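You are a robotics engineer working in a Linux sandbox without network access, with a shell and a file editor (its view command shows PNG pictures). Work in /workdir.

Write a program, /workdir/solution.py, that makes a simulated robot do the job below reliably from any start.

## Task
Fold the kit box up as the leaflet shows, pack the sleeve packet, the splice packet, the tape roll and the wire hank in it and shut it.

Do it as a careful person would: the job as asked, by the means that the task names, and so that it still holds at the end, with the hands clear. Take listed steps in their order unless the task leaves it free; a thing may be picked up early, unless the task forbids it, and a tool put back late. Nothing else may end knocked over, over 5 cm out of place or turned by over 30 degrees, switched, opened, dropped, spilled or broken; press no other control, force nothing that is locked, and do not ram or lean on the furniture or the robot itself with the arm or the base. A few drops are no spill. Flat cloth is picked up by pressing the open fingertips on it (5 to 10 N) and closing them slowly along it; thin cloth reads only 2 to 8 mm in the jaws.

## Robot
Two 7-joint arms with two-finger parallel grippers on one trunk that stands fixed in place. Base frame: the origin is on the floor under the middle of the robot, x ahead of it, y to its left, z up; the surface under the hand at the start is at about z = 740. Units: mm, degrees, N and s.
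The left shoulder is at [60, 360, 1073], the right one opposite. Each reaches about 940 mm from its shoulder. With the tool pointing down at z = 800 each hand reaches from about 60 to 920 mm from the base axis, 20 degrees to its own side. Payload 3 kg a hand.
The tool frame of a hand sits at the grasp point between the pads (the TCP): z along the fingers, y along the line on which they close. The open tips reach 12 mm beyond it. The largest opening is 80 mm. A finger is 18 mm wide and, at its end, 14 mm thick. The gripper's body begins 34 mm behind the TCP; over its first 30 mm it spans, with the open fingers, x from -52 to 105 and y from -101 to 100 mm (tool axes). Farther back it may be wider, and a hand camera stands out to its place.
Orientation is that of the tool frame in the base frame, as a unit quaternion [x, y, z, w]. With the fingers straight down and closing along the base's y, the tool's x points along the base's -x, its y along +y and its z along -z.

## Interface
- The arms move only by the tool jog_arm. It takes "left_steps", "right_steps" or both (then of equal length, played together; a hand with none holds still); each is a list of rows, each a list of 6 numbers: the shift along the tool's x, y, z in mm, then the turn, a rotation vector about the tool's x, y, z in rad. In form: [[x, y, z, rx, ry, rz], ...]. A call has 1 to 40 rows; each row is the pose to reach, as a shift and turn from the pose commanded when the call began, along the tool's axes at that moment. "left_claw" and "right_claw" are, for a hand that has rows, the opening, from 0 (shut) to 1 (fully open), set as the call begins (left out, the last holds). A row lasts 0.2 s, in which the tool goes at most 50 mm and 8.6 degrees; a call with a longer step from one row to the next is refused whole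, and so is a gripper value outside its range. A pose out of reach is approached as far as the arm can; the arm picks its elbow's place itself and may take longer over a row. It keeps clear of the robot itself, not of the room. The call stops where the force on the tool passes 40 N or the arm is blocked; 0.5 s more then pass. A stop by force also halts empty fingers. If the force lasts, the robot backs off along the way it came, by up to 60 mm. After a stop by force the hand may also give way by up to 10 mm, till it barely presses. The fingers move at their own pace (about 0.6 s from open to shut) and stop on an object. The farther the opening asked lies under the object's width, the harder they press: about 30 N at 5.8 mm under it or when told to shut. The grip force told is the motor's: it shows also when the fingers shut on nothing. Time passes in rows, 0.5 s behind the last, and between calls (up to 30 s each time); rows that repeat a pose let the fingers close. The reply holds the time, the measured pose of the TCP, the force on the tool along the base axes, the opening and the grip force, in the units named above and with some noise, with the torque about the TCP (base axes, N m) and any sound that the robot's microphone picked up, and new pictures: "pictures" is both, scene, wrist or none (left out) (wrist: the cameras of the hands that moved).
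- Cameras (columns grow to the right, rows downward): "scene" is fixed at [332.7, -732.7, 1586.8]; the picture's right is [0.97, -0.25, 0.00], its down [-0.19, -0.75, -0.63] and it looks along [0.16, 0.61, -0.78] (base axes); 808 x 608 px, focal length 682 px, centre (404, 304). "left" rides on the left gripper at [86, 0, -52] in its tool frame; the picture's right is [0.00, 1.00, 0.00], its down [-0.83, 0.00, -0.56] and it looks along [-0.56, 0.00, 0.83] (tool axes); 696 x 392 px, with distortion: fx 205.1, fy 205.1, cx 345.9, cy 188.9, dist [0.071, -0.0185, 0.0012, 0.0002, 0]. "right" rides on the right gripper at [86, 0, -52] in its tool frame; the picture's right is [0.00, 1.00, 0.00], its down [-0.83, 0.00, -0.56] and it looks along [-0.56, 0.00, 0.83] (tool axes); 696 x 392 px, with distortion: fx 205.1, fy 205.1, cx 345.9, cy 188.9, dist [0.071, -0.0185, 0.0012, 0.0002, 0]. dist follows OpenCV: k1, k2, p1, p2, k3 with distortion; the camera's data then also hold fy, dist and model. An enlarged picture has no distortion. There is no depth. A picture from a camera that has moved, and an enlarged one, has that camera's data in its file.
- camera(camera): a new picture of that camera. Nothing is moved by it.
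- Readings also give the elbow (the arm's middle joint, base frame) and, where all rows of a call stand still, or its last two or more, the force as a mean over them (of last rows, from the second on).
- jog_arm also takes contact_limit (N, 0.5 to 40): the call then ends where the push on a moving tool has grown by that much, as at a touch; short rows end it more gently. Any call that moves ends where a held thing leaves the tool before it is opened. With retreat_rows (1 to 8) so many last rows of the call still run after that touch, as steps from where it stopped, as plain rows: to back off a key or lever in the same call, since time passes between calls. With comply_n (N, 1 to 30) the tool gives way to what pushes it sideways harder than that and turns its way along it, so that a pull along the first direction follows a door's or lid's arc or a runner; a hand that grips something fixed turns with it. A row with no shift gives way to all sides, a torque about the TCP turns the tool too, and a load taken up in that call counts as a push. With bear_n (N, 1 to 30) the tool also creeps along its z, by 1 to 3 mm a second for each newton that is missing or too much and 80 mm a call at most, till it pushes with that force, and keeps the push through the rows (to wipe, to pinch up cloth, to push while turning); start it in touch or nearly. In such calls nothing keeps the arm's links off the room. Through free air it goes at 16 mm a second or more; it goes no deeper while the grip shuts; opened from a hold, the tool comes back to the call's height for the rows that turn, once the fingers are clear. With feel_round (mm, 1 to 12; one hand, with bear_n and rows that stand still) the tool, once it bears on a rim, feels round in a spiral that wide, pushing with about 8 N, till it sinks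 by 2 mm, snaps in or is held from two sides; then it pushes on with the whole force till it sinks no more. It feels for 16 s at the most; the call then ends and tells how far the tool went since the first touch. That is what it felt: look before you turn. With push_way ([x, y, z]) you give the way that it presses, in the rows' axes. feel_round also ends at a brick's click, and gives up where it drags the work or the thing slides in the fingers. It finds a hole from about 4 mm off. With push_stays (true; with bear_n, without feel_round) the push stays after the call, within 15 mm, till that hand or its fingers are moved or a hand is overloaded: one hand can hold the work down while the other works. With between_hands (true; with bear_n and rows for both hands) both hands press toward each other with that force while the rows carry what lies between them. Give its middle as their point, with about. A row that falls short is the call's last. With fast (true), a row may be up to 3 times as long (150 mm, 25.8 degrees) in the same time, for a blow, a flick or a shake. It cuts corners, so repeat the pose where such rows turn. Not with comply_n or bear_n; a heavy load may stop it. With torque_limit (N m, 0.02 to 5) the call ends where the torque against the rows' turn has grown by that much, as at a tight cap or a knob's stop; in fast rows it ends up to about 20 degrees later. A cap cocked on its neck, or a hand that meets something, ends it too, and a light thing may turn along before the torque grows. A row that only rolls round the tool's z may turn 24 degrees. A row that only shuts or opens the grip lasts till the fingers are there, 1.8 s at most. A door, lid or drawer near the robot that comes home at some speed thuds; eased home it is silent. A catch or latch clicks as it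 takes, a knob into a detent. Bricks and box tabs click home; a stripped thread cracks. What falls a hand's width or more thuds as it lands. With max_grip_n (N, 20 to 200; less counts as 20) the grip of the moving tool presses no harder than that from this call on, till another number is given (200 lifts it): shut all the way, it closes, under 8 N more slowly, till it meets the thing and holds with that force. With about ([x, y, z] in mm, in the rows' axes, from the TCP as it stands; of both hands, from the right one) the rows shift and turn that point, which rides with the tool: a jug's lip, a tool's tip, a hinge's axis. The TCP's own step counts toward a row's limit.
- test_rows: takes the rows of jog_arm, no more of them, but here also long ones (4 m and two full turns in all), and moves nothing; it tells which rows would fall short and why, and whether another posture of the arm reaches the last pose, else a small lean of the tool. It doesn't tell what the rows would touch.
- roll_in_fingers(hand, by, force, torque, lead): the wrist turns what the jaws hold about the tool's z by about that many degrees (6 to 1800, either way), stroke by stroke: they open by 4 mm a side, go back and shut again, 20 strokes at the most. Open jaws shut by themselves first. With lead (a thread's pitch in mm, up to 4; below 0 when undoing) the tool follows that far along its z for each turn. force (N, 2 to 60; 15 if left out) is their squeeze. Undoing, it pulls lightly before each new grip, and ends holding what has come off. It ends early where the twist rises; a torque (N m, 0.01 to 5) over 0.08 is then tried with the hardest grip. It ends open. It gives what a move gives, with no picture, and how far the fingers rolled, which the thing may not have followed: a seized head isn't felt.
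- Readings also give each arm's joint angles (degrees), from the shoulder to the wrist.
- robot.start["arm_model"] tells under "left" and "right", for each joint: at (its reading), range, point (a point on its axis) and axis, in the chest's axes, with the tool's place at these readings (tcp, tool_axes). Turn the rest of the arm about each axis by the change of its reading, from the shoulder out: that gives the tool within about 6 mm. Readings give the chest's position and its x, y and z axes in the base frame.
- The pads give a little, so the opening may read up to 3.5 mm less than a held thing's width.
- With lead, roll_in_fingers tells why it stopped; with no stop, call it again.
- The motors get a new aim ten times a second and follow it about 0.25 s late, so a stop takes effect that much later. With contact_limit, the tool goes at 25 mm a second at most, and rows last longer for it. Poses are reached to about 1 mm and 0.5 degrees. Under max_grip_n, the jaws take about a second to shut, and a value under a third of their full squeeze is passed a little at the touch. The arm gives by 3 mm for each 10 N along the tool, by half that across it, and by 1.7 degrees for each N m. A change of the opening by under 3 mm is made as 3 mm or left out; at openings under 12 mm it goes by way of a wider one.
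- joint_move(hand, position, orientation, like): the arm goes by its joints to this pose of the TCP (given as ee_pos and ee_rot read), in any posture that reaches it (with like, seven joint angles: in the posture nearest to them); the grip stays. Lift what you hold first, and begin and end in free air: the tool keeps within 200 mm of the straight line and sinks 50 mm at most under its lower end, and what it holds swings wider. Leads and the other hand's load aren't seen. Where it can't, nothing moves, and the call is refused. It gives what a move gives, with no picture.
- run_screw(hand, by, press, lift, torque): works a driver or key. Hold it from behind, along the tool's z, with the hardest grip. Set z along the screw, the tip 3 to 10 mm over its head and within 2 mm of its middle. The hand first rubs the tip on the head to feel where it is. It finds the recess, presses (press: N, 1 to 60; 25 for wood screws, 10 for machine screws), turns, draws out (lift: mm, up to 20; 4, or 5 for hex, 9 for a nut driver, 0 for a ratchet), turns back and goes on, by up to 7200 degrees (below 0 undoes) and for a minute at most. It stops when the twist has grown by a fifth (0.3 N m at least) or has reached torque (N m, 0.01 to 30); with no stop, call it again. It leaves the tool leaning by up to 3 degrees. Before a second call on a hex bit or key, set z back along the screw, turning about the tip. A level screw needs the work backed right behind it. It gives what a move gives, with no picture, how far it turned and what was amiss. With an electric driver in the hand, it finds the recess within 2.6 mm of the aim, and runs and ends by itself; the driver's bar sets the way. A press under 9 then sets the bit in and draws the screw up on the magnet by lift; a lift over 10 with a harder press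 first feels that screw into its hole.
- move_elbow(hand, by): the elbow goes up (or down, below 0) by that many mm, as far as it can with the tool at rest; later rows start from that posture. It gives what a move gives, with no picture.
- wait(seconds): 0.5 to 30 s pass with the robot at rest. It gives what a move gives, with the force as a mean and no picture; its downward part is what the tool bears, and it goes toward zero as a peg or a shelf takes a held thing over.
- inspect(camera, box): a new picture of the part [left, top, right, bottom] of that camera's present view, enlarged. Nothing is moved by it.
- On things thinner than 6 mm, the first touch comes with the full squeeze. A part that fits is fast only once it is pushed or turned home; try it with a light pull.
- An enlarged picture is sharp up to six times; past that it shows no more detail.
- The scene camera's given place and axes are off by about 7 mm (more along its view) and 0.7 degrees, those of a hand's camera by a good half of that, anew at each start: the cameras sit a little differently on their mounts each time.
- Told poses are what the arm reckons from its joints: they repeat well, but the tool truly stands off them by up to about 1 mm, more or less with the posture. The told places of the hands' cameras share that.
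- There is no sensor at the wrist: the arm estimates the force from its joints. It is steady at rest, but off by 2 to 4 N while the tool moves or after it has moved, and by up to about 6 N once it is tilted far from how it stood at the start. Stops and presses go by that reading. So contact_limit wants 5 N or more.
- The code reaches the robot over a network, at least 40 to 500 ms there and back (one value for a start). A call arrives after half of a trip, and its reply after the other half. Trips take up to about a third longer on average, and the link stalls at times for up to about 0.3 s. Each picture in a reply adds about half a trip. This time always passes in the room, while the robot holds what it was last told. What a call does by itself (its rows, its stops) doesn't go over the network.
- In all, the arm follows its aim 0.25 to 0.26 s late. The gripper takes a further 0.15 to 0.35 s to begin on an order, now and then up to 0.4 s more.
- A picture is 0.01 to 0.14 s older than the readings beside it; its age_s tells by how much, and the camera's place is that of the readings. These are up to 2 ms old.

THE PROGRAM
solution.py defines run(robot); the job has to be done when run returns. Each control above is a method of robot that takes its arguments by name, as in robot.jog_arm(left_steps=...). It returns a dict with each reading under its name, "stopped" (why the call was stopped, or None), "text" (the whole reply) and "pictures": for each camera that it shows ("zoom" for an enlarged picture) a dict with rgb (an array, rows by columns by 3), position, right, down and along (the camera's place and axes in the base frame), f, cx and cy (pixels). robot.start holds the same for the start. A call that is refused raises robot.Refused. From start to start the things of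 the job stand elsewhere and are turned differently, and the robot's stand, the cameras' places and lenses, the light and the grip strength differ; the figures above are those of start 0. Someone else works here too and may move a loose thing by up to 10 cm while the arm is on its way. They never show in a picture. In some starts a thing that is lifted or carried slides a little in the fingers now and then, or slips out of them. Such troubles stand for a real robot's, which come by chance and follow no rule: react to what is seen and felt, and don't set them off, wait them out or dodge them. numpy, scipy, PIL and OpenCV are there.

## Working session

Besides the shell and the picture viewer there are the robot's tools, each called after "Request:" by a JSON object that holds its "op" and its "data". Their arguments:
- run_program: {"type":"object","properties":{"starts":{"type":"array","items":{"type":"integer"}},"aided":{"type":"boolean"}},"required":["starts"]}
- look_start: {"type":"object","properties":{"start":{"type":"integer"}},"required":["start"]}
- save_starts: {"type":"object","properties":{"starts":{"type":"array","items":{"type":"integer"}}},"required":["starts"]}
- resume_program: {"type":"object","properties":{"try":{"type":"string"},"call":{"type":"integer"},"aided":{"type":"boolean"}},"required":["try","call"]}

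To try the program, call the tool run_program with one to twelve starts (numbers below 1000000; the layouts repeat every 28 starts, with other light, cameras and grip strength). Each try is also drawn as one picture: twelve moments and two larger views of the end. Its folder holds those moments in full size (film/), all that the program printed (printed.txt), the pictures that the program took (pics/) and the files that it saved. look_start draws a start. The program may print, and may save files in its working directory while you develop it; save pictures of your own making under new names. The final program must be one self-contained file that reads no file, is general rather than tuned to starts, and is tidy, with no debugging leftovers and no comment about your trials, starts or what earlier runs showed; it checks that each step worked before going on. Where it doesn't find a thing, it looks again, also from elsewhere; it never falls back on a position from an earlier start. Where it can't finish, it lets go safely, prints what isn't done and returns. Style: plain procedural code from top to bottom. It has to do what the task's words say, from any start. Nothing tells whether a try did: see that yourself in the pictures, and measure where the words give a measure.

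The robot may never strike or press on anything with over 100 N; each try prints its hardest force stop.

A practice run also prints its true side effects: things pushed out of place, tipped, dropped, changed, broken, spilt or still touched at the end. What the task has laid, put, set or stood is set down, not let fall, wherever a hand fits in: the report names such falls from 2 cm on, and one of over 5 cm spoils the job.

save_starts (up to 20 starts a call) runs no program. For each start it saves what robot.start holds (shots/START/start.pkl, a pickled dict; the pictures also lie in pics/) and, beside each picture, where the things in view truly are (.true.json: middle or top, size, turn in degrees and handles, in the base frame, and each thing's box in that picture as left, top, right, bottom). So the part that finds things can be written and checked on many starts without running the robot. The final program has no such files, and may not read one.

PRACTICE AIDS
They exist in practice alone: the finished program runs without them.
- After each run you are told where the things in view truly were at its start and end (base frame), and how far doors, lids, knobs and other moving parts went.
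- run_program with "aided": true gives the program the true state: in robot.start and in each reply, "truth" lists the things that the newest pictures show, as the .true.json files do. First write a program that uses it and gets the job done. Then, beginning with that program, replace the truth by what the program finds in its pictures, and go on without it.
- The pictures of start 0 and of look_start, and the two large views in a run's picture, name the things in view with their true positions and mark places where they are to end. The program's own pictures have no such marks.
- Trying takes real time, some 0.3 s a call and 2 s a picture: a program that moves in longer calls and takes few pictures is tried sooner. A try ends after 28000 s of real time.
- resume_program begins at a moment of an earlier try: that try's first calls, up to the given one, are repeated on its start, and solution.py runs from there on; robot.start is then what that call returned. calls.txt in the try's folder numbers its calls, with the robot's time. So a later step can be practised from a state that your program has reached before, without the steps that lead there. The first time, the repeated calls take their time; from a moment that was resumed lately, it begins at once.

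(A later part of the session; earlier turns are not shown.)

```bash
cd /workdir && wc -l src/*.py && cat src/00_base.py src/10_see.py
```

```text
  200 src/00_base.py
  360 src/10_see.py
  354 src/20_look.py
  224 src/30_tray.py
  164 src/40_lid.py
   39 src/50_pack.py
   85 src/60_shut.py
   18 src/90_run.py
 1444 total
"""Fold the kit box as the leaflet shows, pack the four things in it and shut it.

Most poses are given in the box frame: the origin lies on the table under the middle of the box's
floor, X points away from the robot, Y toward the lid and Z up. Where the lid lies to the robot's
right, that frame is a mirror image and the two hands swap their parts. Units: mm, degrees, N, s.
"""
import contextlib
import itertools
import re

import cv2
import numpy as np
from scipy.optimize import least_squares
from scipy.spatial.transform import Rotation

TABLE = 740.0
SIDES = ('left', 'right')
FRONT, BACK = 'front', 'back'            # the hand at the front wall and the hand at the lid
END = {FRONT: -1, BACK: 1}
NEAR, FAR = -1, 1
DOWN = np.diag([-1.0, 1.0, -1.0])        # fingers down, closing along y
AXES = dict(zip('xyz', np.eye(3)))
TIP = (0, 0, 12)
FINGER = 14.5

state = {}


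# ---------------------------------------------------------------- frames and poses

def rot(axis, degrees):
    return cv2.Rodrigues(AXES[axis] * np.radians(float(degrees)))[0]


def cos_sin(degrees):
    return np.cos(np.radians(degrees)), np.sin(np.radians(degrees))


def wrap(degrees, period=360):
    return (degrees + period / 2) % period - period / 2


def side_of(hand):
    if hand in SIDES:
        return hand
    return 'left' if END[hand] * state['mirror'] > 0 else 'right'


def box_frame():
    x, y, yaw = state['model']['place']
    return np.array([x, y, TABLE]), rot('z', yaw) * [1, state['mirror'], 1]


def at(point, turn, offset=TIP):
    """The TCP's pose that puts a point of the tool on a point of the box frame."""
    origin, axes = box_frame()
    return origin + axes @ (np.array(point, float) - turn @ offset), axes @ turn * [1, state['mirror'], 1]


def across(hand, lean=0):
    """Fingers closing along X, the camera toward the hand's own end, leaning that way."""
    return rot('x', -END[hand] * lean) @ rot('z', -END[hand] * 90) @ DOWN


def along(lean=0):
    """Fingers closing along Y, the hand leaning toward the lid's end."""
    return rot('x', -lean) @ DOWN


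def raised(pose, by):
    return pose[0] + [0, 0, by], pose[1]


# ---------------------------------------------------------------- moving and feeling

def reading(hand, name):
    return np.array(state['reply'][f'{side_of(hand)}_{name}'], float)


def aim(hand):
    return state['aim'][side_of(hand)]


def sync(*hands):
    for hand in hands:
        state['aim'][side_of(hand)] = reading(hand, 'ee_pos'), Rotation.from_quat(reading(hand, 'ee_rot')).as_matrix()


def trim(*hands):
    """Go on from where the hands are measured to be, which takes out the arms' standing error."""
    for hand in hands:
        state['aim'][side_of(hand)] = reading(hand, 'ee_pos'), aim(hand)[1]


def force(hand):
    return box_frame()[1].T @ reading(hand, 'wrist_force')


def where(hand, offset=TIP):
    """Where a point of the tool is measured to be, in the box frame."""
    origin, axes = box_frame()
    turn = Rotation.from_quat(reading(hand, 'ee_rot')).as_matrix() * [1, state['mirror'], 1]
    return axes.T @ (reading(hand, 'ee_pos') + turn @ offset - origin)


def row(start, pose):
    return np.r_[start[1].T @ (pose[0] - start[0]), Rotation.from_matrix(start[1].T @ pose[1]).as_rotvec()]


def in_rows(paths, mm, deg):
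    """Cut the hands' paths into equally many short steps."""
    poses = {side: [aim(side)] for side in paths}
    for i in range(max(map(len, paths.values()))):
        legs = {side: row(poses[side][-1], path[min(i, len(path) - 1)]) for side, path in paths.items()}
        need = max(max(np.linalg.norm(leg[:3]) / mm, np.degrees(np.linalg.norm(leg[3:])) / deg) for leg in legs.values())
        count = max(1, int(np.ceil(need - 1e-6)))
        for side, leg in legs.items():
            place, turn = poses[side][-1]
            for share in np.arange(1, count + 1) / count:
                poses[side].append((place + turn @ leg[:3] * share, turn @ Rotation.from_rotvec(leg[3:] * share).as_matrix()))
    return {side: path[1:] for side, path in poses.items()}


def move(paths, mm=40, deg=8, jaws=None, **options):
    """Take the hands through their poses. Tells whether a touch that was asked for ended the move."""
    todo = in_rows({side_of(hand): path for hand, path in paths.items()}, mm, deg)
    options.update({side_of(hand) + '_claw': float(width) / 80 for hand, width in (jaws or {}).items()})
    while any(todo.values()):
        steps = {side + '_steps': [row(aim(side), pose).tolist() for pose in path[:40]] for side, path in todo.items()}
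        reply = state['reply'] = state['robot'].jog_arm(**steps, **options)
        stopped = reply['stopped']
        if stopped and 'left the tool' in stopped:
            sync(*todo)
            done = int((re.findall(r'row (\d+)', stopped) or [40])[0])
            todo = in_rows({side: path[min(done, len(path)) - 1:] for side, path in todo.items()}, mm, deg)
            continue
        if stopped:
            sync(*(SIDES if 'measured' in stopped else todo))
            if 'contact_limit' in options:
                return True
            raise RuntimeError('a move was stopped: ' + stopped)
        for side, path in todo.items():
            state['aim'][side] = last = path[:40][-1]
            if any(key.startswith(side) and 'out of reach' in key for key in reply):
                sync(side)
                if np.linalg.norm(aim(side)[0] - last[0]) > 20:
< truncated lines 211-321 >
...  return list(corners) + [(-x, y) for x, y in reversed(corners)]


def panel(parent, hinge, axis, sense, corners):
    """A convex piece of the flat blank, with points and directions along its rim."""
    corners = np.c_[corners, np.zeros(len(corners))]
    rim, ways = [], []
    for start, end in zip(corners, np.roll(corners, -1, 0)):
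        length = np.linalg.norm(end - start)
        count = int(length // 7)
        rim += [start + (end - start) * (i + 0.5) / count for i in range(count)]
        ways += [(end - start) / length] * count
    return dict(parent=parent, hinge=np.array([*hinge, 1.5]), axis=axis, sense=sense,
                corners=corners, rim=np.array(rim), ways=np.array(ways))


def blank_panels():
    panels = {
        'floor': panel(None, (0, 0), 'x', 0, both_sides((91.5, -96.6), (91.5, 96.6))),
        'front wall': panel('floor', (0, -96.6), 'x', -1, both_sides((93, -149.6), (93, -96.6))),
        'wall top': panel('front wall', (0, -149.6), 'x', -1, both_sides((90, -156.3), (90, -149.6))),
        'inner wall': panel('wall top', (0, -156.3), 'x', -1, both_sides((86.5, -208.5), (89.4, -156.3))),
        'back wall': panel('floor', (0, 96.6), 'x', 1, both_sides((91.5, 96.6), (91.5, 149.5))),
        'lid': panel('back wall', (0, 149.5), 'x', 1, both_sides((87, 149.5), (87, 332.6))),
        'flap': panel('lid', (0, 332.6), 'x', 1, both_sides((82, 332.6), (70, 377)))}
    for s in (NEAR, FAR):
        outward = np.array([s, 1])
        wing = [(87, 156), (104, 162), (117, 177), (127, 195), (132, 207), (132, 307.5), (87, 326)]
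        panels['wing', s] = panel('lid', (s * 87, 0), 'y', -s, outward * wing)
        panels['tab', s] = panel('inner wall', (0, 0), 'x', 0, outward * [(31, -208), (33, -211.5), (67, -211.5), (69, -208)])
        panels['side', s] = panel('floor', (s * 91.5, 0), 'y', -s, outward * [(91.5, -93.2), (145, -93.2), (145, 93.2), (91.5, 93.2)])
        for e in END.values():
            ear = np.array([s, e]) * [(94.5, 93.2), (143.2, 93.2), (143.2, 134), (128, 153.2), (94.5, 153.2)]
            panels['ear', s, e] = panel(('side', s), (0, e * 93.2), 'x', e, ear)
    return panels


PANELS = blank_panels()


def fold(name):
    return state['model'][name][0]


def expect(folds):
    state['model'].update({name: np.array(degrees, float, ndmin=1) for name, degrees in folds.items()})


def panel_frames():
    """For each panel, the shift and turn that take it from the flat blank into the base frame."""
    frames = {None: box_frame()}
    for name, part in PANELS.items():
        shift, turn = frames[part['parent']]
        bend = rot(part['axis'], part['sense'] * fold(name))
        frames[name] = shift + turn @ (part['hinge'] - bend @ part['hinge']), turn @ bend
    return frames


def shadow(view, frames):
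    """The pixels that the model covers."""
    covered = np.zeros(view['warm'].shape, np.uint8)
    for name, part in PANELS.items():
        shift, turn = frames[name]
        points = np.r_[part['corners'], part['rim']]
        pixels, ahead = project(view, np.r_[points, points + [0, 0, 3]] @ turn.T + shift)
        if ahead.any():
            cv2.fillConvexPoly(covered, cv2.convexHull(np.round(pixels[ahead] * 8).astype(np.int32)), 1, shift=3)
    return covered


def overlap(views):
    """How many pixels under the model show card, and how many show the table."""
    frames = panel_frames()
    masks = [shadow(view, frames) > 0 for view in views]
    return [sum(np.count_nonzero(view[colour] & mask) for view, mask in zip(views, masks)) for colour in ('card', 'table')]


def match_outline(view, reach):
    """Points of the model's outline, each with the pixel close by at which card gives way to table."""
    frames = panel_frames()
    covered = shadow(view, frames)
    found = []
    for index, (name, part) in enumerate(PANELS.items()):
        shift, turn = frames[name]
        rim = part['rim']
        middle = np.broadcast_to(part['corners'].mean(0), rim.shape)
        (under, over, further, inside), ahead = project(view, np.array([rim, rim + [0, 0, 3], rim + part['ways'], middle]) @ turn.T + shift)
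        normal = (further - under)[:, ::-1] * [1, -1]
        normal *= np.sign((normal * (under - inside)).sum(1, keepdims=True)) / (np.linalg.norm(normal, axis=1, keepdims=True) + 1e-9)
        upper = (normal * (over - under)).sum(1, keepdims=True) > 0
        found.append(np.c_[np.full(len(rim), index), rim + upper * [0, 0, 3], np.where(upper, over, under), normal][ahead.all(0)])
    found = np.vstack(found + [np.zeros(8)])
    found = found[sample(covered, found[:, None, 4:6] + np.array([[2.0], [4.0]]) * found[:, None, 6:]).max(1) < 0.5]
    if not len(found):
        return found
    offsets = np.arange(-reach - 2.5, reach + 2.6, 0.5)
    lines = found[:, None, 4:6] + offsets[:, None] * found[:, None, 6:]
    warm = sample(view['warm'], lines)
    step = (sample(view['card'], lines)[:, :-10] > 0.5) * (sample(view['table'], lines)[:, 10:] > 0.5) * (warm[:, 3:-7] - warm[:, 7:-3])
    best = step.argmax(1)
    ramp = np.take_along_axis(warm, best[:, None] + np.arange(11), 1)
    share = (ramp - ramp[:, -1:]) / np.maximum(ramp[:, :1] - ramp[:, -1:], 1)
    found[:, 4:6] += (offsets[best] + 0.5 * share.sum(1) - 0.25)[:, None] * found[:, 6:]
    return found[step.max(1) > 4]


def fit_box(views, free, reaches=(12, 6, 3, 3)):
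    """Fit the free parts of the model (each with its likely error) to the outline in the views.

    Gives the number of outline points that agree with the result."""
    model = state['model']
    start = np.concatenate([model[name] for name in free])
    spread = np.concatenate([np.broadcast_to(free[name], model[name].shape) for name in free]).astype(float)
    cuts = np.cumsum([len(model[name]) for name in free])[:-1]

    def misfit(change, matches):
        model.update(zip(free, np.split(start + change * spread, cuts)))
        frames = panel_frames()
        shifts, turns = (np.array([frames[name][i] for name in PANELS]) for i in (0, 1))
        errors = [0.5 * change]
        for view, found in zip(views, matches):
            part = found[:, 0].astype(int)
            pixels = project(view, np.einsum('nij,nj->ni', turns[part], found[:, 1:4]) + shifts[part])[0]
            errors.append(((pixels - found[:, 4:6]) * found[:, 6:]).sum(1) + model[view['side']][6])
        return np.concatenate(errors)

    change = np.zeros(len(start))
    for reach in reaches:
        matches = [match_outline(view, reach) for view in views]
        change = least_squares(misfit, change, args=(matches,), bounds=(-3, 3), loss='cauchy', f_scale=reach / 4, max_nfev=12).x
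        errors = misfit(change, matches)[len(start):]
    return int((abs(errors) < 1).sum())


def contrast(views, name):
    """How much darker an upright panel is just inside its rim than just outside."""
    part = PANELS[name]
    shift, turn = panel_frames()[name]
    inward = (part['corners'].mean(0) - part['rim']) / 10
    points = (np.array([part['rim'] - inward, part['rim'] + inward]) + [0, 0, 1.5]) @ turn.T + shift
    return sum(np.subtract(*np.log1p(sample(view['light'], project(view, points)[0]))).clip(-0.5, 0.5).sum() for view in views)


def scan(choices, score):
    """Of all combinations of the given values, keep the one for which the model scores best."""
    combinations = [dict(zip(choices, values)) for values in itertools.product(*choices.values())]
    scores = []
    for combination in combinations:
        expect(combination)
        scores.append(score())
    expect(combinations[int(np.argmax(scores))])


# ---------------------------------------------------------------- the table from above

CELL = 5.0
PLAN = np.stack(np.meshgrid(np.arange(100, 1150, CELL), np.arange(-850, 850, CELL), indexing='ij'), -1)


def from_above(views, colour):
    """For each spot of the table, the share of the views that show this colour there."""
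    points = np.dstack([PLAN, np.full(PLAN.shape[:2], TABLE)])
    votes, voters = 0, 0.02
    for view in views:
        pixels, ahead = project(view, points)
        rays = view['position'] - points
        weight = ahead * (rays[..., 2] / np.linalg.norm(rays, axis=2)) ** 2
        votes += weight * sample(view[colour], pixels)
        voters += weight * sample(view['table'] | view['card'] | view['white'] | view['blue'], pixels)
    return (votes / voters).astype(np.float32)


def stencil(polygons, turn, size):
    image = np.zeros((2 * size + 1, 2 * size + 1), np.float32)
    for corners in polygons:
        cells = (np.array(corners)[:, :2] @ turn[:2, :2].T / CELL + size)[:, ::-1]
        cv2.fillConvexPoly(image, np.round(cells * 8).astype(np.int32), 1, shift=3)
    return image


def best_spot(evidence, pattern):
    scores = cv2.filter2D(evidence, -1, pattern, borderType=cv2.BORDER_CONSTANT) / abs(pattern).sum()
    cell = np.unravel_index(scores.argmax(), scores.shape)
    return float(scores[cell]), *PLAN[cell]


def find_blank(views):
    """Search the whole table for the flat blank."""
    evidence = from_above(views, 'card') - from_above(views, 'table')
    spots = []
    for yaw in range(-90, 270, 4):
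        shape = stencil([part['corners'] for part in PANELS.values()], rot('z', yaw), 84)
        spots.append((*best_spot(evidence, 2 * shape - cv2.dilate(shape, np.ones((9, 9)))), yaw))
    score, x, y, yaw = max(spots)
    state['mirror'] = 1 if yaw < 90 else -1
    state['model']['place'] = np.array([x, y, wrap(yaw, 180)])
    return score > 0.5 and fit_box(views, {'place': (20, 20, 5)}, (12, 8, 8)) > 30


def find_leaflet(views):
    """The middle and the turn of the line on which the leaflet stands."""
    evidence = from_above(views, 'white') - from_above(views, 'table') - from_above(views, 'card')
    spots = []
    for yaw in range(-40, 41):
        sheet = stencil([[(3, -207), (18, -207), (18, 207), (3, 207)]], rot('z', yaw), 56)
        around = stencil([[(-18, -245), (18, -245), (18, 245), (-18, 245)]], rot('z', yaw), 56)
        spots.append((*best_spot(evidence * (PLAN[..., 0] > state['edge'] + 100), 2 * sheet - around), yaw))
    score, *state['leaflet'] = max(spots)
    return score > 0.4


def find_edge(views):
    """Where the bright strip on the table's near edge lies, and where it ends."""
    white = from_above(views, 'white')
    ridge = (white - np.maximum(np.roll(white, 5, 0), np.roll(white, -5, 0))) * (PLAN[..., 0] < state['model']['place'][0] - 40)
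    scores = ridge[:, abs(PLAN[0, :, 1]) < 500].mean(1)
    best = scores.argmax()
    if scores[best] < 0.12:
        return False
    ys = PLAN[0, ridge[max(best - 2, 0):best + 3].max(0) > 0.1, 1]
    state.update(edge=PLAN[best, 0, 0], ends=(ys.min(), ys.max()))
    return True


def find_bin(views):
    """For each spot of the table, how far off the nearest large blue thing is."""
    blue = cv2.morphologyEx((from_above(views, 'blue') > 0.5).astype(np.uint8), cv2.MORPH_OPEN, np.ones((17, 17)))
    state['bin'] = np.minimum(cv2.distanceTransform(1 - blue, cv2.DIST_L2, 5), 200) * CELL


# ---------------------------------------------------------------- the things to pack

def solid(length, width, low, high, rounded=False):
    if rounded:
        turns = np.radians(np.arange(7.5, 360, 15))
        plan = np.c_[np.sign(np.cos(turns)) * (length - width) + width * np.cos(turns), width * np.sin(turns)] / 2
    else:
        plan = np.array(both_sides((length, -width), (length, width))) / 2
    return np.array([(x, y, z) for x, y in plan for z in (low, high)])


# In the order of packing. Each lies lengthwise along X at its spot, which leaves the fingers room.
THINGS = {
    'tape roll': dict(colour='red', length=54, width=54, spot=(49, 14), shape=solid(54, 54, 0, 19, True)),
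    'splice packet': dict(colour='blue', length=70, width=48, spot=(-42, 14), shape=solid(70, 48, 0, 21)),
    'sleeve packet': dict(colour='yellow', length=100, width=40, spot=(10, -37), shape=solid(100, 40, 0, 20)),
    'wire hank': dict(colour='wire', length=108, width=40, spot=(10, 67),
                      shape=np.r_[solid(108, 34, 3, 17, True), solid(22, 40, 2, 19)])}
BEARINGS = np.array(cos_sin(np.arange(0, 360, 15)))


def patches(view, colour):
    """The outlines of the patches of one colour that lie on the table or on the card."""
    if colour == 'wire':
        seen = view['table'] & (view['vivid'] > np.percentile(np.r_[view['vivid'][view['table']], 0], 40) + 0.38)
        masks = [seen | view['white'] & grown(seen, 41)]
    else:
        # A highlight bleaches the colour, so whatever is neither table nor box is tried as well.
        seen = view[colour]
        masks = [seen, seen | ~view['table'] & (view['light'] > 70) & ~grown(shadow(view, panel_frames()), 9)]
    for mask in masks:
        _, labels, stats, _ = cv2.connectedComponentsWithStats(grown(mask, 4).astype(np.uint8))
        for label in np.flatnonzero(stats[1:, cv2.CC_STAT_AREA] > 120) + 1:
            patch = labels == label
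            banded = colour != 'wire' or 0.04 < view['white'][patch].mean() < 0.6
            if banded and seen[patch].mean() > 0.03 and (view['table'] | view['card'])[grown(patch, 9) & ~patch].mean() > 0.5:
                yield cv2.convexHull(np.argwhere(patch & mask)[:, ::-1].astype(np.float32))[:, 0]


def sightings(view, name):
    """Each place (x, y, turn) where the thing's shape fits a patch of its colour, after the misfit in mm."""
    thing = THINGS[name]
    for outline in patches(view, thing['colour']):
        (x, y), (length, width), yaw = cv2.minAreaRect(on_table(view, outline, 12)[:, :2].astype(np.float32))
        if not (state['edge'] - 20 < x < state['edge'] + 650 and abs(y) < 800 and 0.6 < max(length, width) / thing['length'] < 2):
            continue

        def misfit(place):
            pixels = project(view, thing['shape'] @ rot('z', place[2]).T + [place[0], place[1], TABLE + ground(place)])[0]
            return (pixels @ BEARINGS).max(0) - (outline @ BEARINGS).max(0)

        fit = min((least_squares(misfit, [x, y, start], max_nfev=20) for start in (yaw, yaw + 90)), key=lambda f: f.cost)
        distance = np.linalg.norm(view['position'] - [x, y, TABLE])
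        error = np.sqrt(np.mean(fit.fun ** 2)) * distance / view['lens'][0, 0]
        if error < 3 + distance / 200:
            yield error + distance / 150, fit.x


def find_thing(views, name):
    found = [sighting for view in views for sighting in sightings(view, name)]
    if found:
        state['things'][name] = min(found, key=lambda sighting: sighting[0])[1]
    return bool(found)


def local(points, place):
    """Points of the base frame as seen from a place (x, y, turn) on the table."""
    return (points - [place[0], place[1], TABLE]) @ rot('z', place[2])


def ground(place):
    """The height of what a thing at this place lies on: the table or the card."""
    x, y, _ = local(np.array([place[0], place[1], TABLE]), state['model']['place'])
    return 3 if abs(x) < 92 and -97 < y * state['mirror'] < 333 else 0
```

```bash
cd /workdir && cat src/20_look.py
```

```text
# ---------------------------------------------------------------- looking

def posed(x, y, height, yaw=0):
    """A pose of the base frame with the fingertips that high over the table."""
    return np.array([x, y, TABLE + height + 12]), rot('z', yaw) @ DOWN


def overview(turn):
    """Pictures of the whole table, from other places at each turn."""
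    views = []
    for x, y, height, yaw in ((375 + 50 * turn, 270 - 30 * turn, 350, 0), (560 - 40 * turn, 460, 320, 80)):
        move({'left': [posed(x, y, height, -yaw)] * 2, 'right': [posed(x, -y, height, yaw)] * 2}, jaws={'left': 80, 'right': 80})
        views += [snapshot(side) for side in SIDES]
    return views


def survey():
    """Find the blank, the table's edge, the leaflet, the bin and the things."""
    for turn in range(3):
        views = overview(turn)
        if find_blank(views) and find_edge(views) and find_leaflet(views):
            find_bin(views)
            for name in THINGS:
                find_thing(views, name)
            if len(state['things']) == len(THINGS) or turn == 2:
                return
    raise RuntimeError('the blank, the table or the leaflet was not found')


LOW = {FRONT: (-130, 150), BACK: (190, 150)}
HIGH = {FRONT: (-170, 300), BACK: (300, 300)}


def look(*scans, spots=LOW):
    """Measure where the box lies and how far the folds named in the scans stand.

    A hand that has no spot to look from is holding the box in its place."""
    def cover():
        return np.subtract(*overlap(views))

    model = state['model']
    free = {'place': (20, 20, 5) if len(spots) > 1 else (2, 1, 0.5), **{name: 2.5 for choices in scans for name in choices}}
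    before = {name: model[name] for name in free}
    for again in range(3):
        move({hand: [at((0, y, height + 30 * again), across(hand))] * 2 for hand, (y, height) in spots.items()}, jaws=dict.fromkeys(spots, 80))
        trim(*spots)
        views = [snapshot(hand) for hand in spots]
        for step in (30, 10) if again and len(spots) > 1 else ():
            scan({'place': [model['place'] + np.multiply(shift, (step, step, step / 3))
                            for shift in itertools.product(range(-3, 4), range(-3, 4), range(-2, 3))]}, cover)
        for reaches in ((30, 16, 8), (8, 4, 3)):
            for choices in scans:
                scan(choices, cover)
            agree = fit_box(views, free, reaches)
        card, table = overlap(views)
        if agree > 25 * len(views) and table < 0.04 * card:
            return views
        expect(before)
    raise RuntimeError('the box does not look as it should')


def calibrate():
    """Learn how the hands' cameras sit on their mounts, from the flat blank seen with the hands turned."""
    views = []
    for x, apart, height, yaw in ((-50, 150, 110, -40), (-20, 140, 210, 0), (0, 130, 130, 85)):
        move({hand: [at((x, 70 + e * apart, height), rot('z', -e * yaw) @ DOWN)] * 3 for hand, e in END.items()}, jaws={FRONT: 80, BACK: 80})
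        views += [snapshot(hand) for hand in END]
    mount = (5, 5, 6, 0.5, 0.5, 0.5, 0.2)
    fit_box(views, {'place': (20, 20, 5), 'left': mount, 'right': mount}, (16, 8, 4, 3))
    if min(len(match_outline(view, 1)) for view in views) < 40:
        raise RuntimeError('the pictures of the blank do not agree')


# ---------------------------------------------------------------- picking and placing

def hand_points(opening):
    """Corners of the fingers, the gripper's body, its camera and the wrist, in the tool frame."""
    blocks = [((-9, 9), (opening / 2, opening / 2 + FINGER), (0, 12)), ((-9, 9), (-opening / 2, -opening / 2 - FINGER), (0, 12)),
              ((-25, 25), (-101, -50, 0, 50, 101), (-34, -105)), ((70, 108), (-15, 15), (-37, -75)),
              ((-52,), (-15, 15), (-42, -80)), ((-40, 40), (-88, 45), (-110, -145)), ((-65, 65), (-65, 65), (-170, -290))]
    return np.array([(x, y, z) for xs, ys, zs in blocks for x in xs for y in ys for z in zs], float)


def is_free(points, name):
    """Whether these points keep off the leaflet, the bin, the box and the other things."""
    x, y, z = local(points, state['leaflet']).T
    hits = (abs(y) < 225) & (z < 280) & (x > 0.7 * z - 15)
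    hits |= (sample(state['bin'], ((points[:, :2] - PLAN[0, 0]) / CELL).clip(0, np.array(PLAN.shape[:2]) - 1)[None, :, ::-1])[0] < 15) & (z < 150)
    if fold('front wall') > 45:
        x, y, z = local(points, state['model']['place']).T
        y = y * state['mirror']
        between_walls = (abs(x) < 83) & ((y > -85) & (y < 89) | (y > 103) & (y < 325))
        hits |= (abs(x) < 100) & (y > -105) & (y < 365) & (z < 57) & ~between_walls
    for other, place in state['things'].items():
        x, y, z = local(points, place).T
        hits |= (other != name) & (abs(x) < THINGS[other]['length'] / 2 + 5) & (abs(y) < THINGS[other]['width'] / 2 + 5) & (z < 26)
    return not hits.any()


def can_reach(side, pose):
    out = pose[0] - 210 * pose[1][:, 2] - [60, 360 if side == 'left' else -360, 1073]
    flat = out - pose[1][:, 2] * (out @ pose[1][:, 2])
    twist = np.degrees(np.arctan2(out[1], out[0]) - np.arctan2(-pose[1][0, 1], pose[1][1, 1]))
    return 215 < np.linalg.norm(out - 88 * flat / np.linalg.norm(flat)) < 703 and -185 < (twist if side == 'right' else -twist) < 105


def backed_off(pose, by):
    return pose[0] - by * pose[1][:, 2], pose[1]


def grasp_at(name, place, half, skew, nod, roll, shift):
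    """The pose and the opening for one way to take a thing."""
    thing = THINGS[name]
    opening = min(80, (thing['width'] + 18 * abs(cos_sin(skew)[1])) / cos_sin(skew)[0] + 20)
    height = max(9, 2 + (opening / 2 + FINGER) * abs(cos_sin(roll)[1]) + 9 * abs(cos_sin(nod)[1]))
    turn = rot('z', place[2] + half + skew) @ rot('y', nod) @ rot('x', roll) @ DOWN
    point = rot('z', place[2]) @ [shift, 0, 0] + [place[0], place[1], TABLE + ground(place) + height]
    return (point - turn @ TIP, turn), opening


def choose_grasp(name, side, place, plain_only=False):
    """The plainest way to take a thing that the arm reaches and for which there is room."""
    thing = THINGS[name]
    is_round = thing['length'] == thing['width']
    ways = [(half, skew, nod, roll, shift)
            for half in (np.arange(0, 360, 20) - place[2] if is_round else (0, 180))
            for skew in ((0,) if is_round else (0, -12, 12, -25, 25, -38, 38))
            for nod in (0, -10, 10, -20, 20, -30, 30) for roll in (0, -10, 10)
            for shift in ((0, -25, 25) if thing['colour'] == 'yellow' else (0,))]
    ways.sort(key=lambda way: np.abs(way[1:]) @ [1, 0.8, 2, 0.5] + abs(wrap(place[2] + way[0])) / 30)
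    for way in ways:
        if plain_only and any(way[1:]):
            break
        pose, opening = grasp_at(name, place, *way)
        points = np.vstack([hand_points(opening) @ pose[1].T + backed_off(pose, by)[0] for by in (0, 75)])
        if can_reach(side, pose) and points[:, 2].min() > TABLE + 1 and is_free(points, name):
            return way
    return None


def travel(side, pose, height, **options):
    """Go to a pose at this height, passing in front of the leaflet."""
    lane = state['leaflet'][0] - 210 * abs(cos_sin(state['leaflet'][2])[1]) - 90
    stops = [(np.array([min(p[0], lane), p[1], TABLE + height + 12]), turn) for p, turn in (aim(side), pose)]
    beside = pose[0][1] - state['leaflet'][1], aim(side)[0][1] - state['leaflet'][1]
    if min(beside) > 340 or max(beside) < -340:
        stops = [(np.array([p[0], p[1], TABLE + height + 12]), turn) for p, turn in (aim(side), pose)]
    yaws = [np.degrees(np.arctan2(-turn[0, 1], turn[1, 1])) for _, turn in stops]
    halfway = (stops[0][0] + stops[1][0]) / 2, rot('z', np.mean(yaws)) @ DOWN
    move({side: [stops[0], halfway, stops[1], pose, pose]}, **options)


def stand_by(side):
    travel(side, posed(420, 400 if side == 'left' else -400, 250), 250, jaws={side: 80})


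def pick(name):
    """Take a thing up after a close look. Gives the hand, and whether it holds the thing squarely."""
    misses = 0
    for _ in range(8):
        if name not in state['things']:
            if misses > 2:
                break
            find_thing(overview(misses), name)
            misses += 1
            continue
        place = state['things'][name]
        side = 'left' if place[1] > state['model']['place'][1] else 'right'
        way = choose_grasp(name, side, place)
        if way is None:
            raise RuntimeError(f'there is no room to take the {name}')
        over = backed_off(grasp_at(name, place, *way)[0], 75)
        if np.linalg.norm(over[0] - aim(side)[0]) > 60:
            travel(side, over, 130, jaws={side: 80})
        else:
            move({side: [over] * 2}, jaws={side: 80})
        if not find_thing([snapshot(side)], name):
            del state['things'][name]
            continue
        seen = state['things'][name]
        seen[2] = place[2] + wrap(seen[2] - place[2], 180) * (THINGS[name]['length'] != THINGS[name]['width'])
        if np.abs(seen - place).max() > 6:
            continue
        pose, opening = grasp_at(name, seen, *way)
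        move({side: [backed_off(pose, 28)]}, mm=15, jaws={side: opening})
        if not move({side: [pose]}, mm=5, contact_limit=10):
            move({side: still(side, 1)}, jaws={side: 0}, max_grip_n=20)
            if holds(side, name):
                state['load'] = side
                lift(side, by=30, mm=10)
                return side, not any(way[2:4])
        move({side: still(side) + [backed_off(pose, 75)]}, mm=20, jaws={side: opening})
    raise RuntimeError(f'the {name} was not found or not gripped')


def holds(side, name):
    return -9 < reading(side, 'gripper_width') - THINGS[name]['width'] < 5


def set_down(side, name, pose):
    """Lower a held thing until it stands."""
    if not holds(side, name):
        state['load'] = None
        raise RuntimeError(f'the {name} has slipped out of the jaws')
    move({side: [raised(pose, -1)]}, mm=5, contact_limit=7)
    if aim(side)[0][2] > pose[0][2] + 24:
        raise RuntimeError(f'the {name} met something on its way down')


def release(side):
    move({side: still(side, 3) + [raised(aim(side), 70)]}, mm=14, jaws={side: min(80, reading(side, 'gripper_width') + 8)})
    state['load'] = None


def in_the_way(points, target):
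    """Whether any of the points lies where the blank passes or the fingers work."""
    start = state['model']['place']
    for share in np.linspace(0, 1, 9):
        x, y, _ = (local(points, start + share * (target - start)) * [1, state['mirror'], 1]).T
        if ((abs(x) < 145) & (y > -160) & (y < 330) | (abs(x) < 90) & (y > -248) & (y < 413)).any():
            return True
    return bool(((abs(x) < 185) & (abs(y) < 110) | (abs(x) < 155) & (y > -235) & (y < 400) | (abs(x) < 40) & (y > -325) & (y < 500)).any())


def put_aside(side, name, target):
    """Set the held thing down at the nearest free spot that is easy to reach."""
    sign = 1 if side == 'left' else -1
    spots = [np.array([x, sign * y, 0.0]) for x in np.arange(75, 420, 20) + state['edge'] for y in range(200, 640, 20)
             if state['ends'][0] + 90 < sign * y < state['ends'][1] - 90 and 340 < x < 780]
    for spot in sorted(spots, key=lambda spot: np.linalg.norm(spot[:2] - aim(side)[0][:2])):
        room = np.array([(x, y, 10) for x in np.linspace(-70, 70, 8) for y in np.linspace(-50, 50, 6)]) + [spot[0], spot[1], TABLE]
        if not in_the_way(room, target) and is_free(room, name) and choose_grasp(name, side, spot, True):
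            pose = posed(spot[0], spot[1], 9)
            travel(side, raised(pose, 30), 85 if fold('front wall') > 45 else 45, mm=30)
            set_down(side, name, pose)
            release(side)
            state['things'][name] = spot
            return
    raise RuntimeError(f'there is no free spot for the {name}')


# ---------------------------------------------------------------- trying again and letting go

def free_hand(side):
    """Set down what the hand carries, open it, draw it back and unwind its wrist."""
    if state['load'] == side and reading(side, 'gripper_width') > 8:
        state['load'] = None
        move({side: [raised(aim(side), TABLE + 20 - aim(side)[0][2])]}, mm=5, contact_limit=7)
    place, turn = backed_off(aim(side), np.clip(TABLE + 150 - aim(side)[0][2], 30, 110))
    roll, outward = reading(side, 'joint angles')[6], 1 if side == 'left' else -1
    unwound = place + [0, 30 * outward, 0], turn @ rot('z', (roll - np.clip(roll, -150, 60)) * outward)
    move({side: still(side, 4) + [(place, turn), unwound]}, mm=15, jaws={side: min(80, reading(side, 'gripper_width') + 20)})


def let_go():
    """Free the working hand and then the one that holds the box; one that is hemmed in has another turn."""
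    wait(0.5)
    waiting = sorted(SIDES, key=lambda side: reading(side, 'wrist_force')[2])
    for side in waiting * 3:
        if side in waiting:
            with contextlib.suppress(RuntimeError, state['robot'].Refused):
                free_hand(side)
                waiting.remove(side)
    state['load'] = None
    trim(*SIDES)


def attempt(action, *arguments):
    """Do an action; if it goes wrong, free the hands so that the next look can tell what is left to do."""
    try:
        action(*arguments)
        return True
    except (RuntimeError, state['robot'].Refused):
        let_go()
        return False


def fold_until(name, least, action):
    """Repeat an action on a panel until a look shows that it stays folded at least this far."""
    for again in range(5):
        if fold(name) >= least - again:
            return
        if again < 4:
            attempt(action, *name[1:], again)
            views = look({name: range(120, -1, -5)})
            if name[0] == 'ear' and fold(name) > 40:
                scan({name: range(40, 120)}, lambda: contrast(views, name))
    raise RuntimeError(f'one {name[0]} does not stay folded')


# ---------------------------------------------------------------- laying the blank out

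def work_place():
    """Where the blank lies square, on the table and with room for the hands before the leaflet."""
    y = -80 * state['mirror']
    lx, ly, turn = state['leaflet']
    foot = min(lx - np.tan(np.radians(turn)) * np.clip(y + dy * state['mirror'] - ly, -210, 210) for dy in (-90, 110))
    nearest, farthest = state['edge'] + 140, foot - 195
    return np.array([min(max(530, nearest + 15), max(farthest - 15, (nearest + farthest) / 2)), y, 0.0])


def shift_thing(name, target):
    side, _ = pick(name)
    put_aside(side, name, target)
    stand_by(side)


def carry_blank(target):
    """Clamp the blank lightly by its two ends between the hands and slide it to the target."""
    def ends(*steps):
        return {hand: [at((0, y + END[hand] * gap, z), across(hand)) for gap, z in steps] for hand, y in ((FRONT, -220.5), (BACK, 386))}

    move(ends((-40, 200), (14, 50)), jaws={FRONT: 80, BACK: 80})
    move(ends((14, 7), (14, 7)), mm=20)
    trim(FRONT, BACK)
    move(ends((11, 0.8)), mm=1.5)
    zero = force(BACK)[1] - force(FRONT)[1]
    for gap in (-1.5, -3, -4.5):
        move(ends((gap, 0.8)), mm=3)
        if force(BACK)[1] - force(FRONT)[1] - zero > 7:
            break
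    move(ends((gap, 4)), mm=2)
    start, paths = state['model']['place'], {FRONT: [], BACK: []}
    for share in np.linspace(0.1, 1, 10):
        expect({'place': start + share * (target - start)})
        for hand, poses in ends((gap, 4)).items():
            paths[hand] += poses
    move(paths, mm=10, deg=3)
    move(ends((12, 4), (14, 50)), mm=8)


def lay_out():
    survey()
    target = work_place()
    for _ in range(12):
        for name, place in list(state['things'].items()):
            if in_the_way(THINGS[name]['shape'] @ rot('z', place[2]).T + [place[0], place[1], TABLE], target):
                attempt(shift_thing, name, target)
                break
        else:
            if (abs(state['model']['place'] - target) > (8, 20, 2.5)).any():
                attempt(carry_blank, target)
            elif attempt(calibrate):
                return
        move({side: [posed(target[0] - 60, target[1] + 80 * state['mirror'] + dy, 300)] * 2
              for side, dy in zip(SIDES, (230, -230))}, jaws={'left': 80, 'right': 80})
        views = [snapshot(side) for side in SIDES]
        if not find_blank(views):
            survey()
        for name in THINGS:
            find_thing(views, name)
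    raise RuntimeError('the blank could not be laid square and clear')
```

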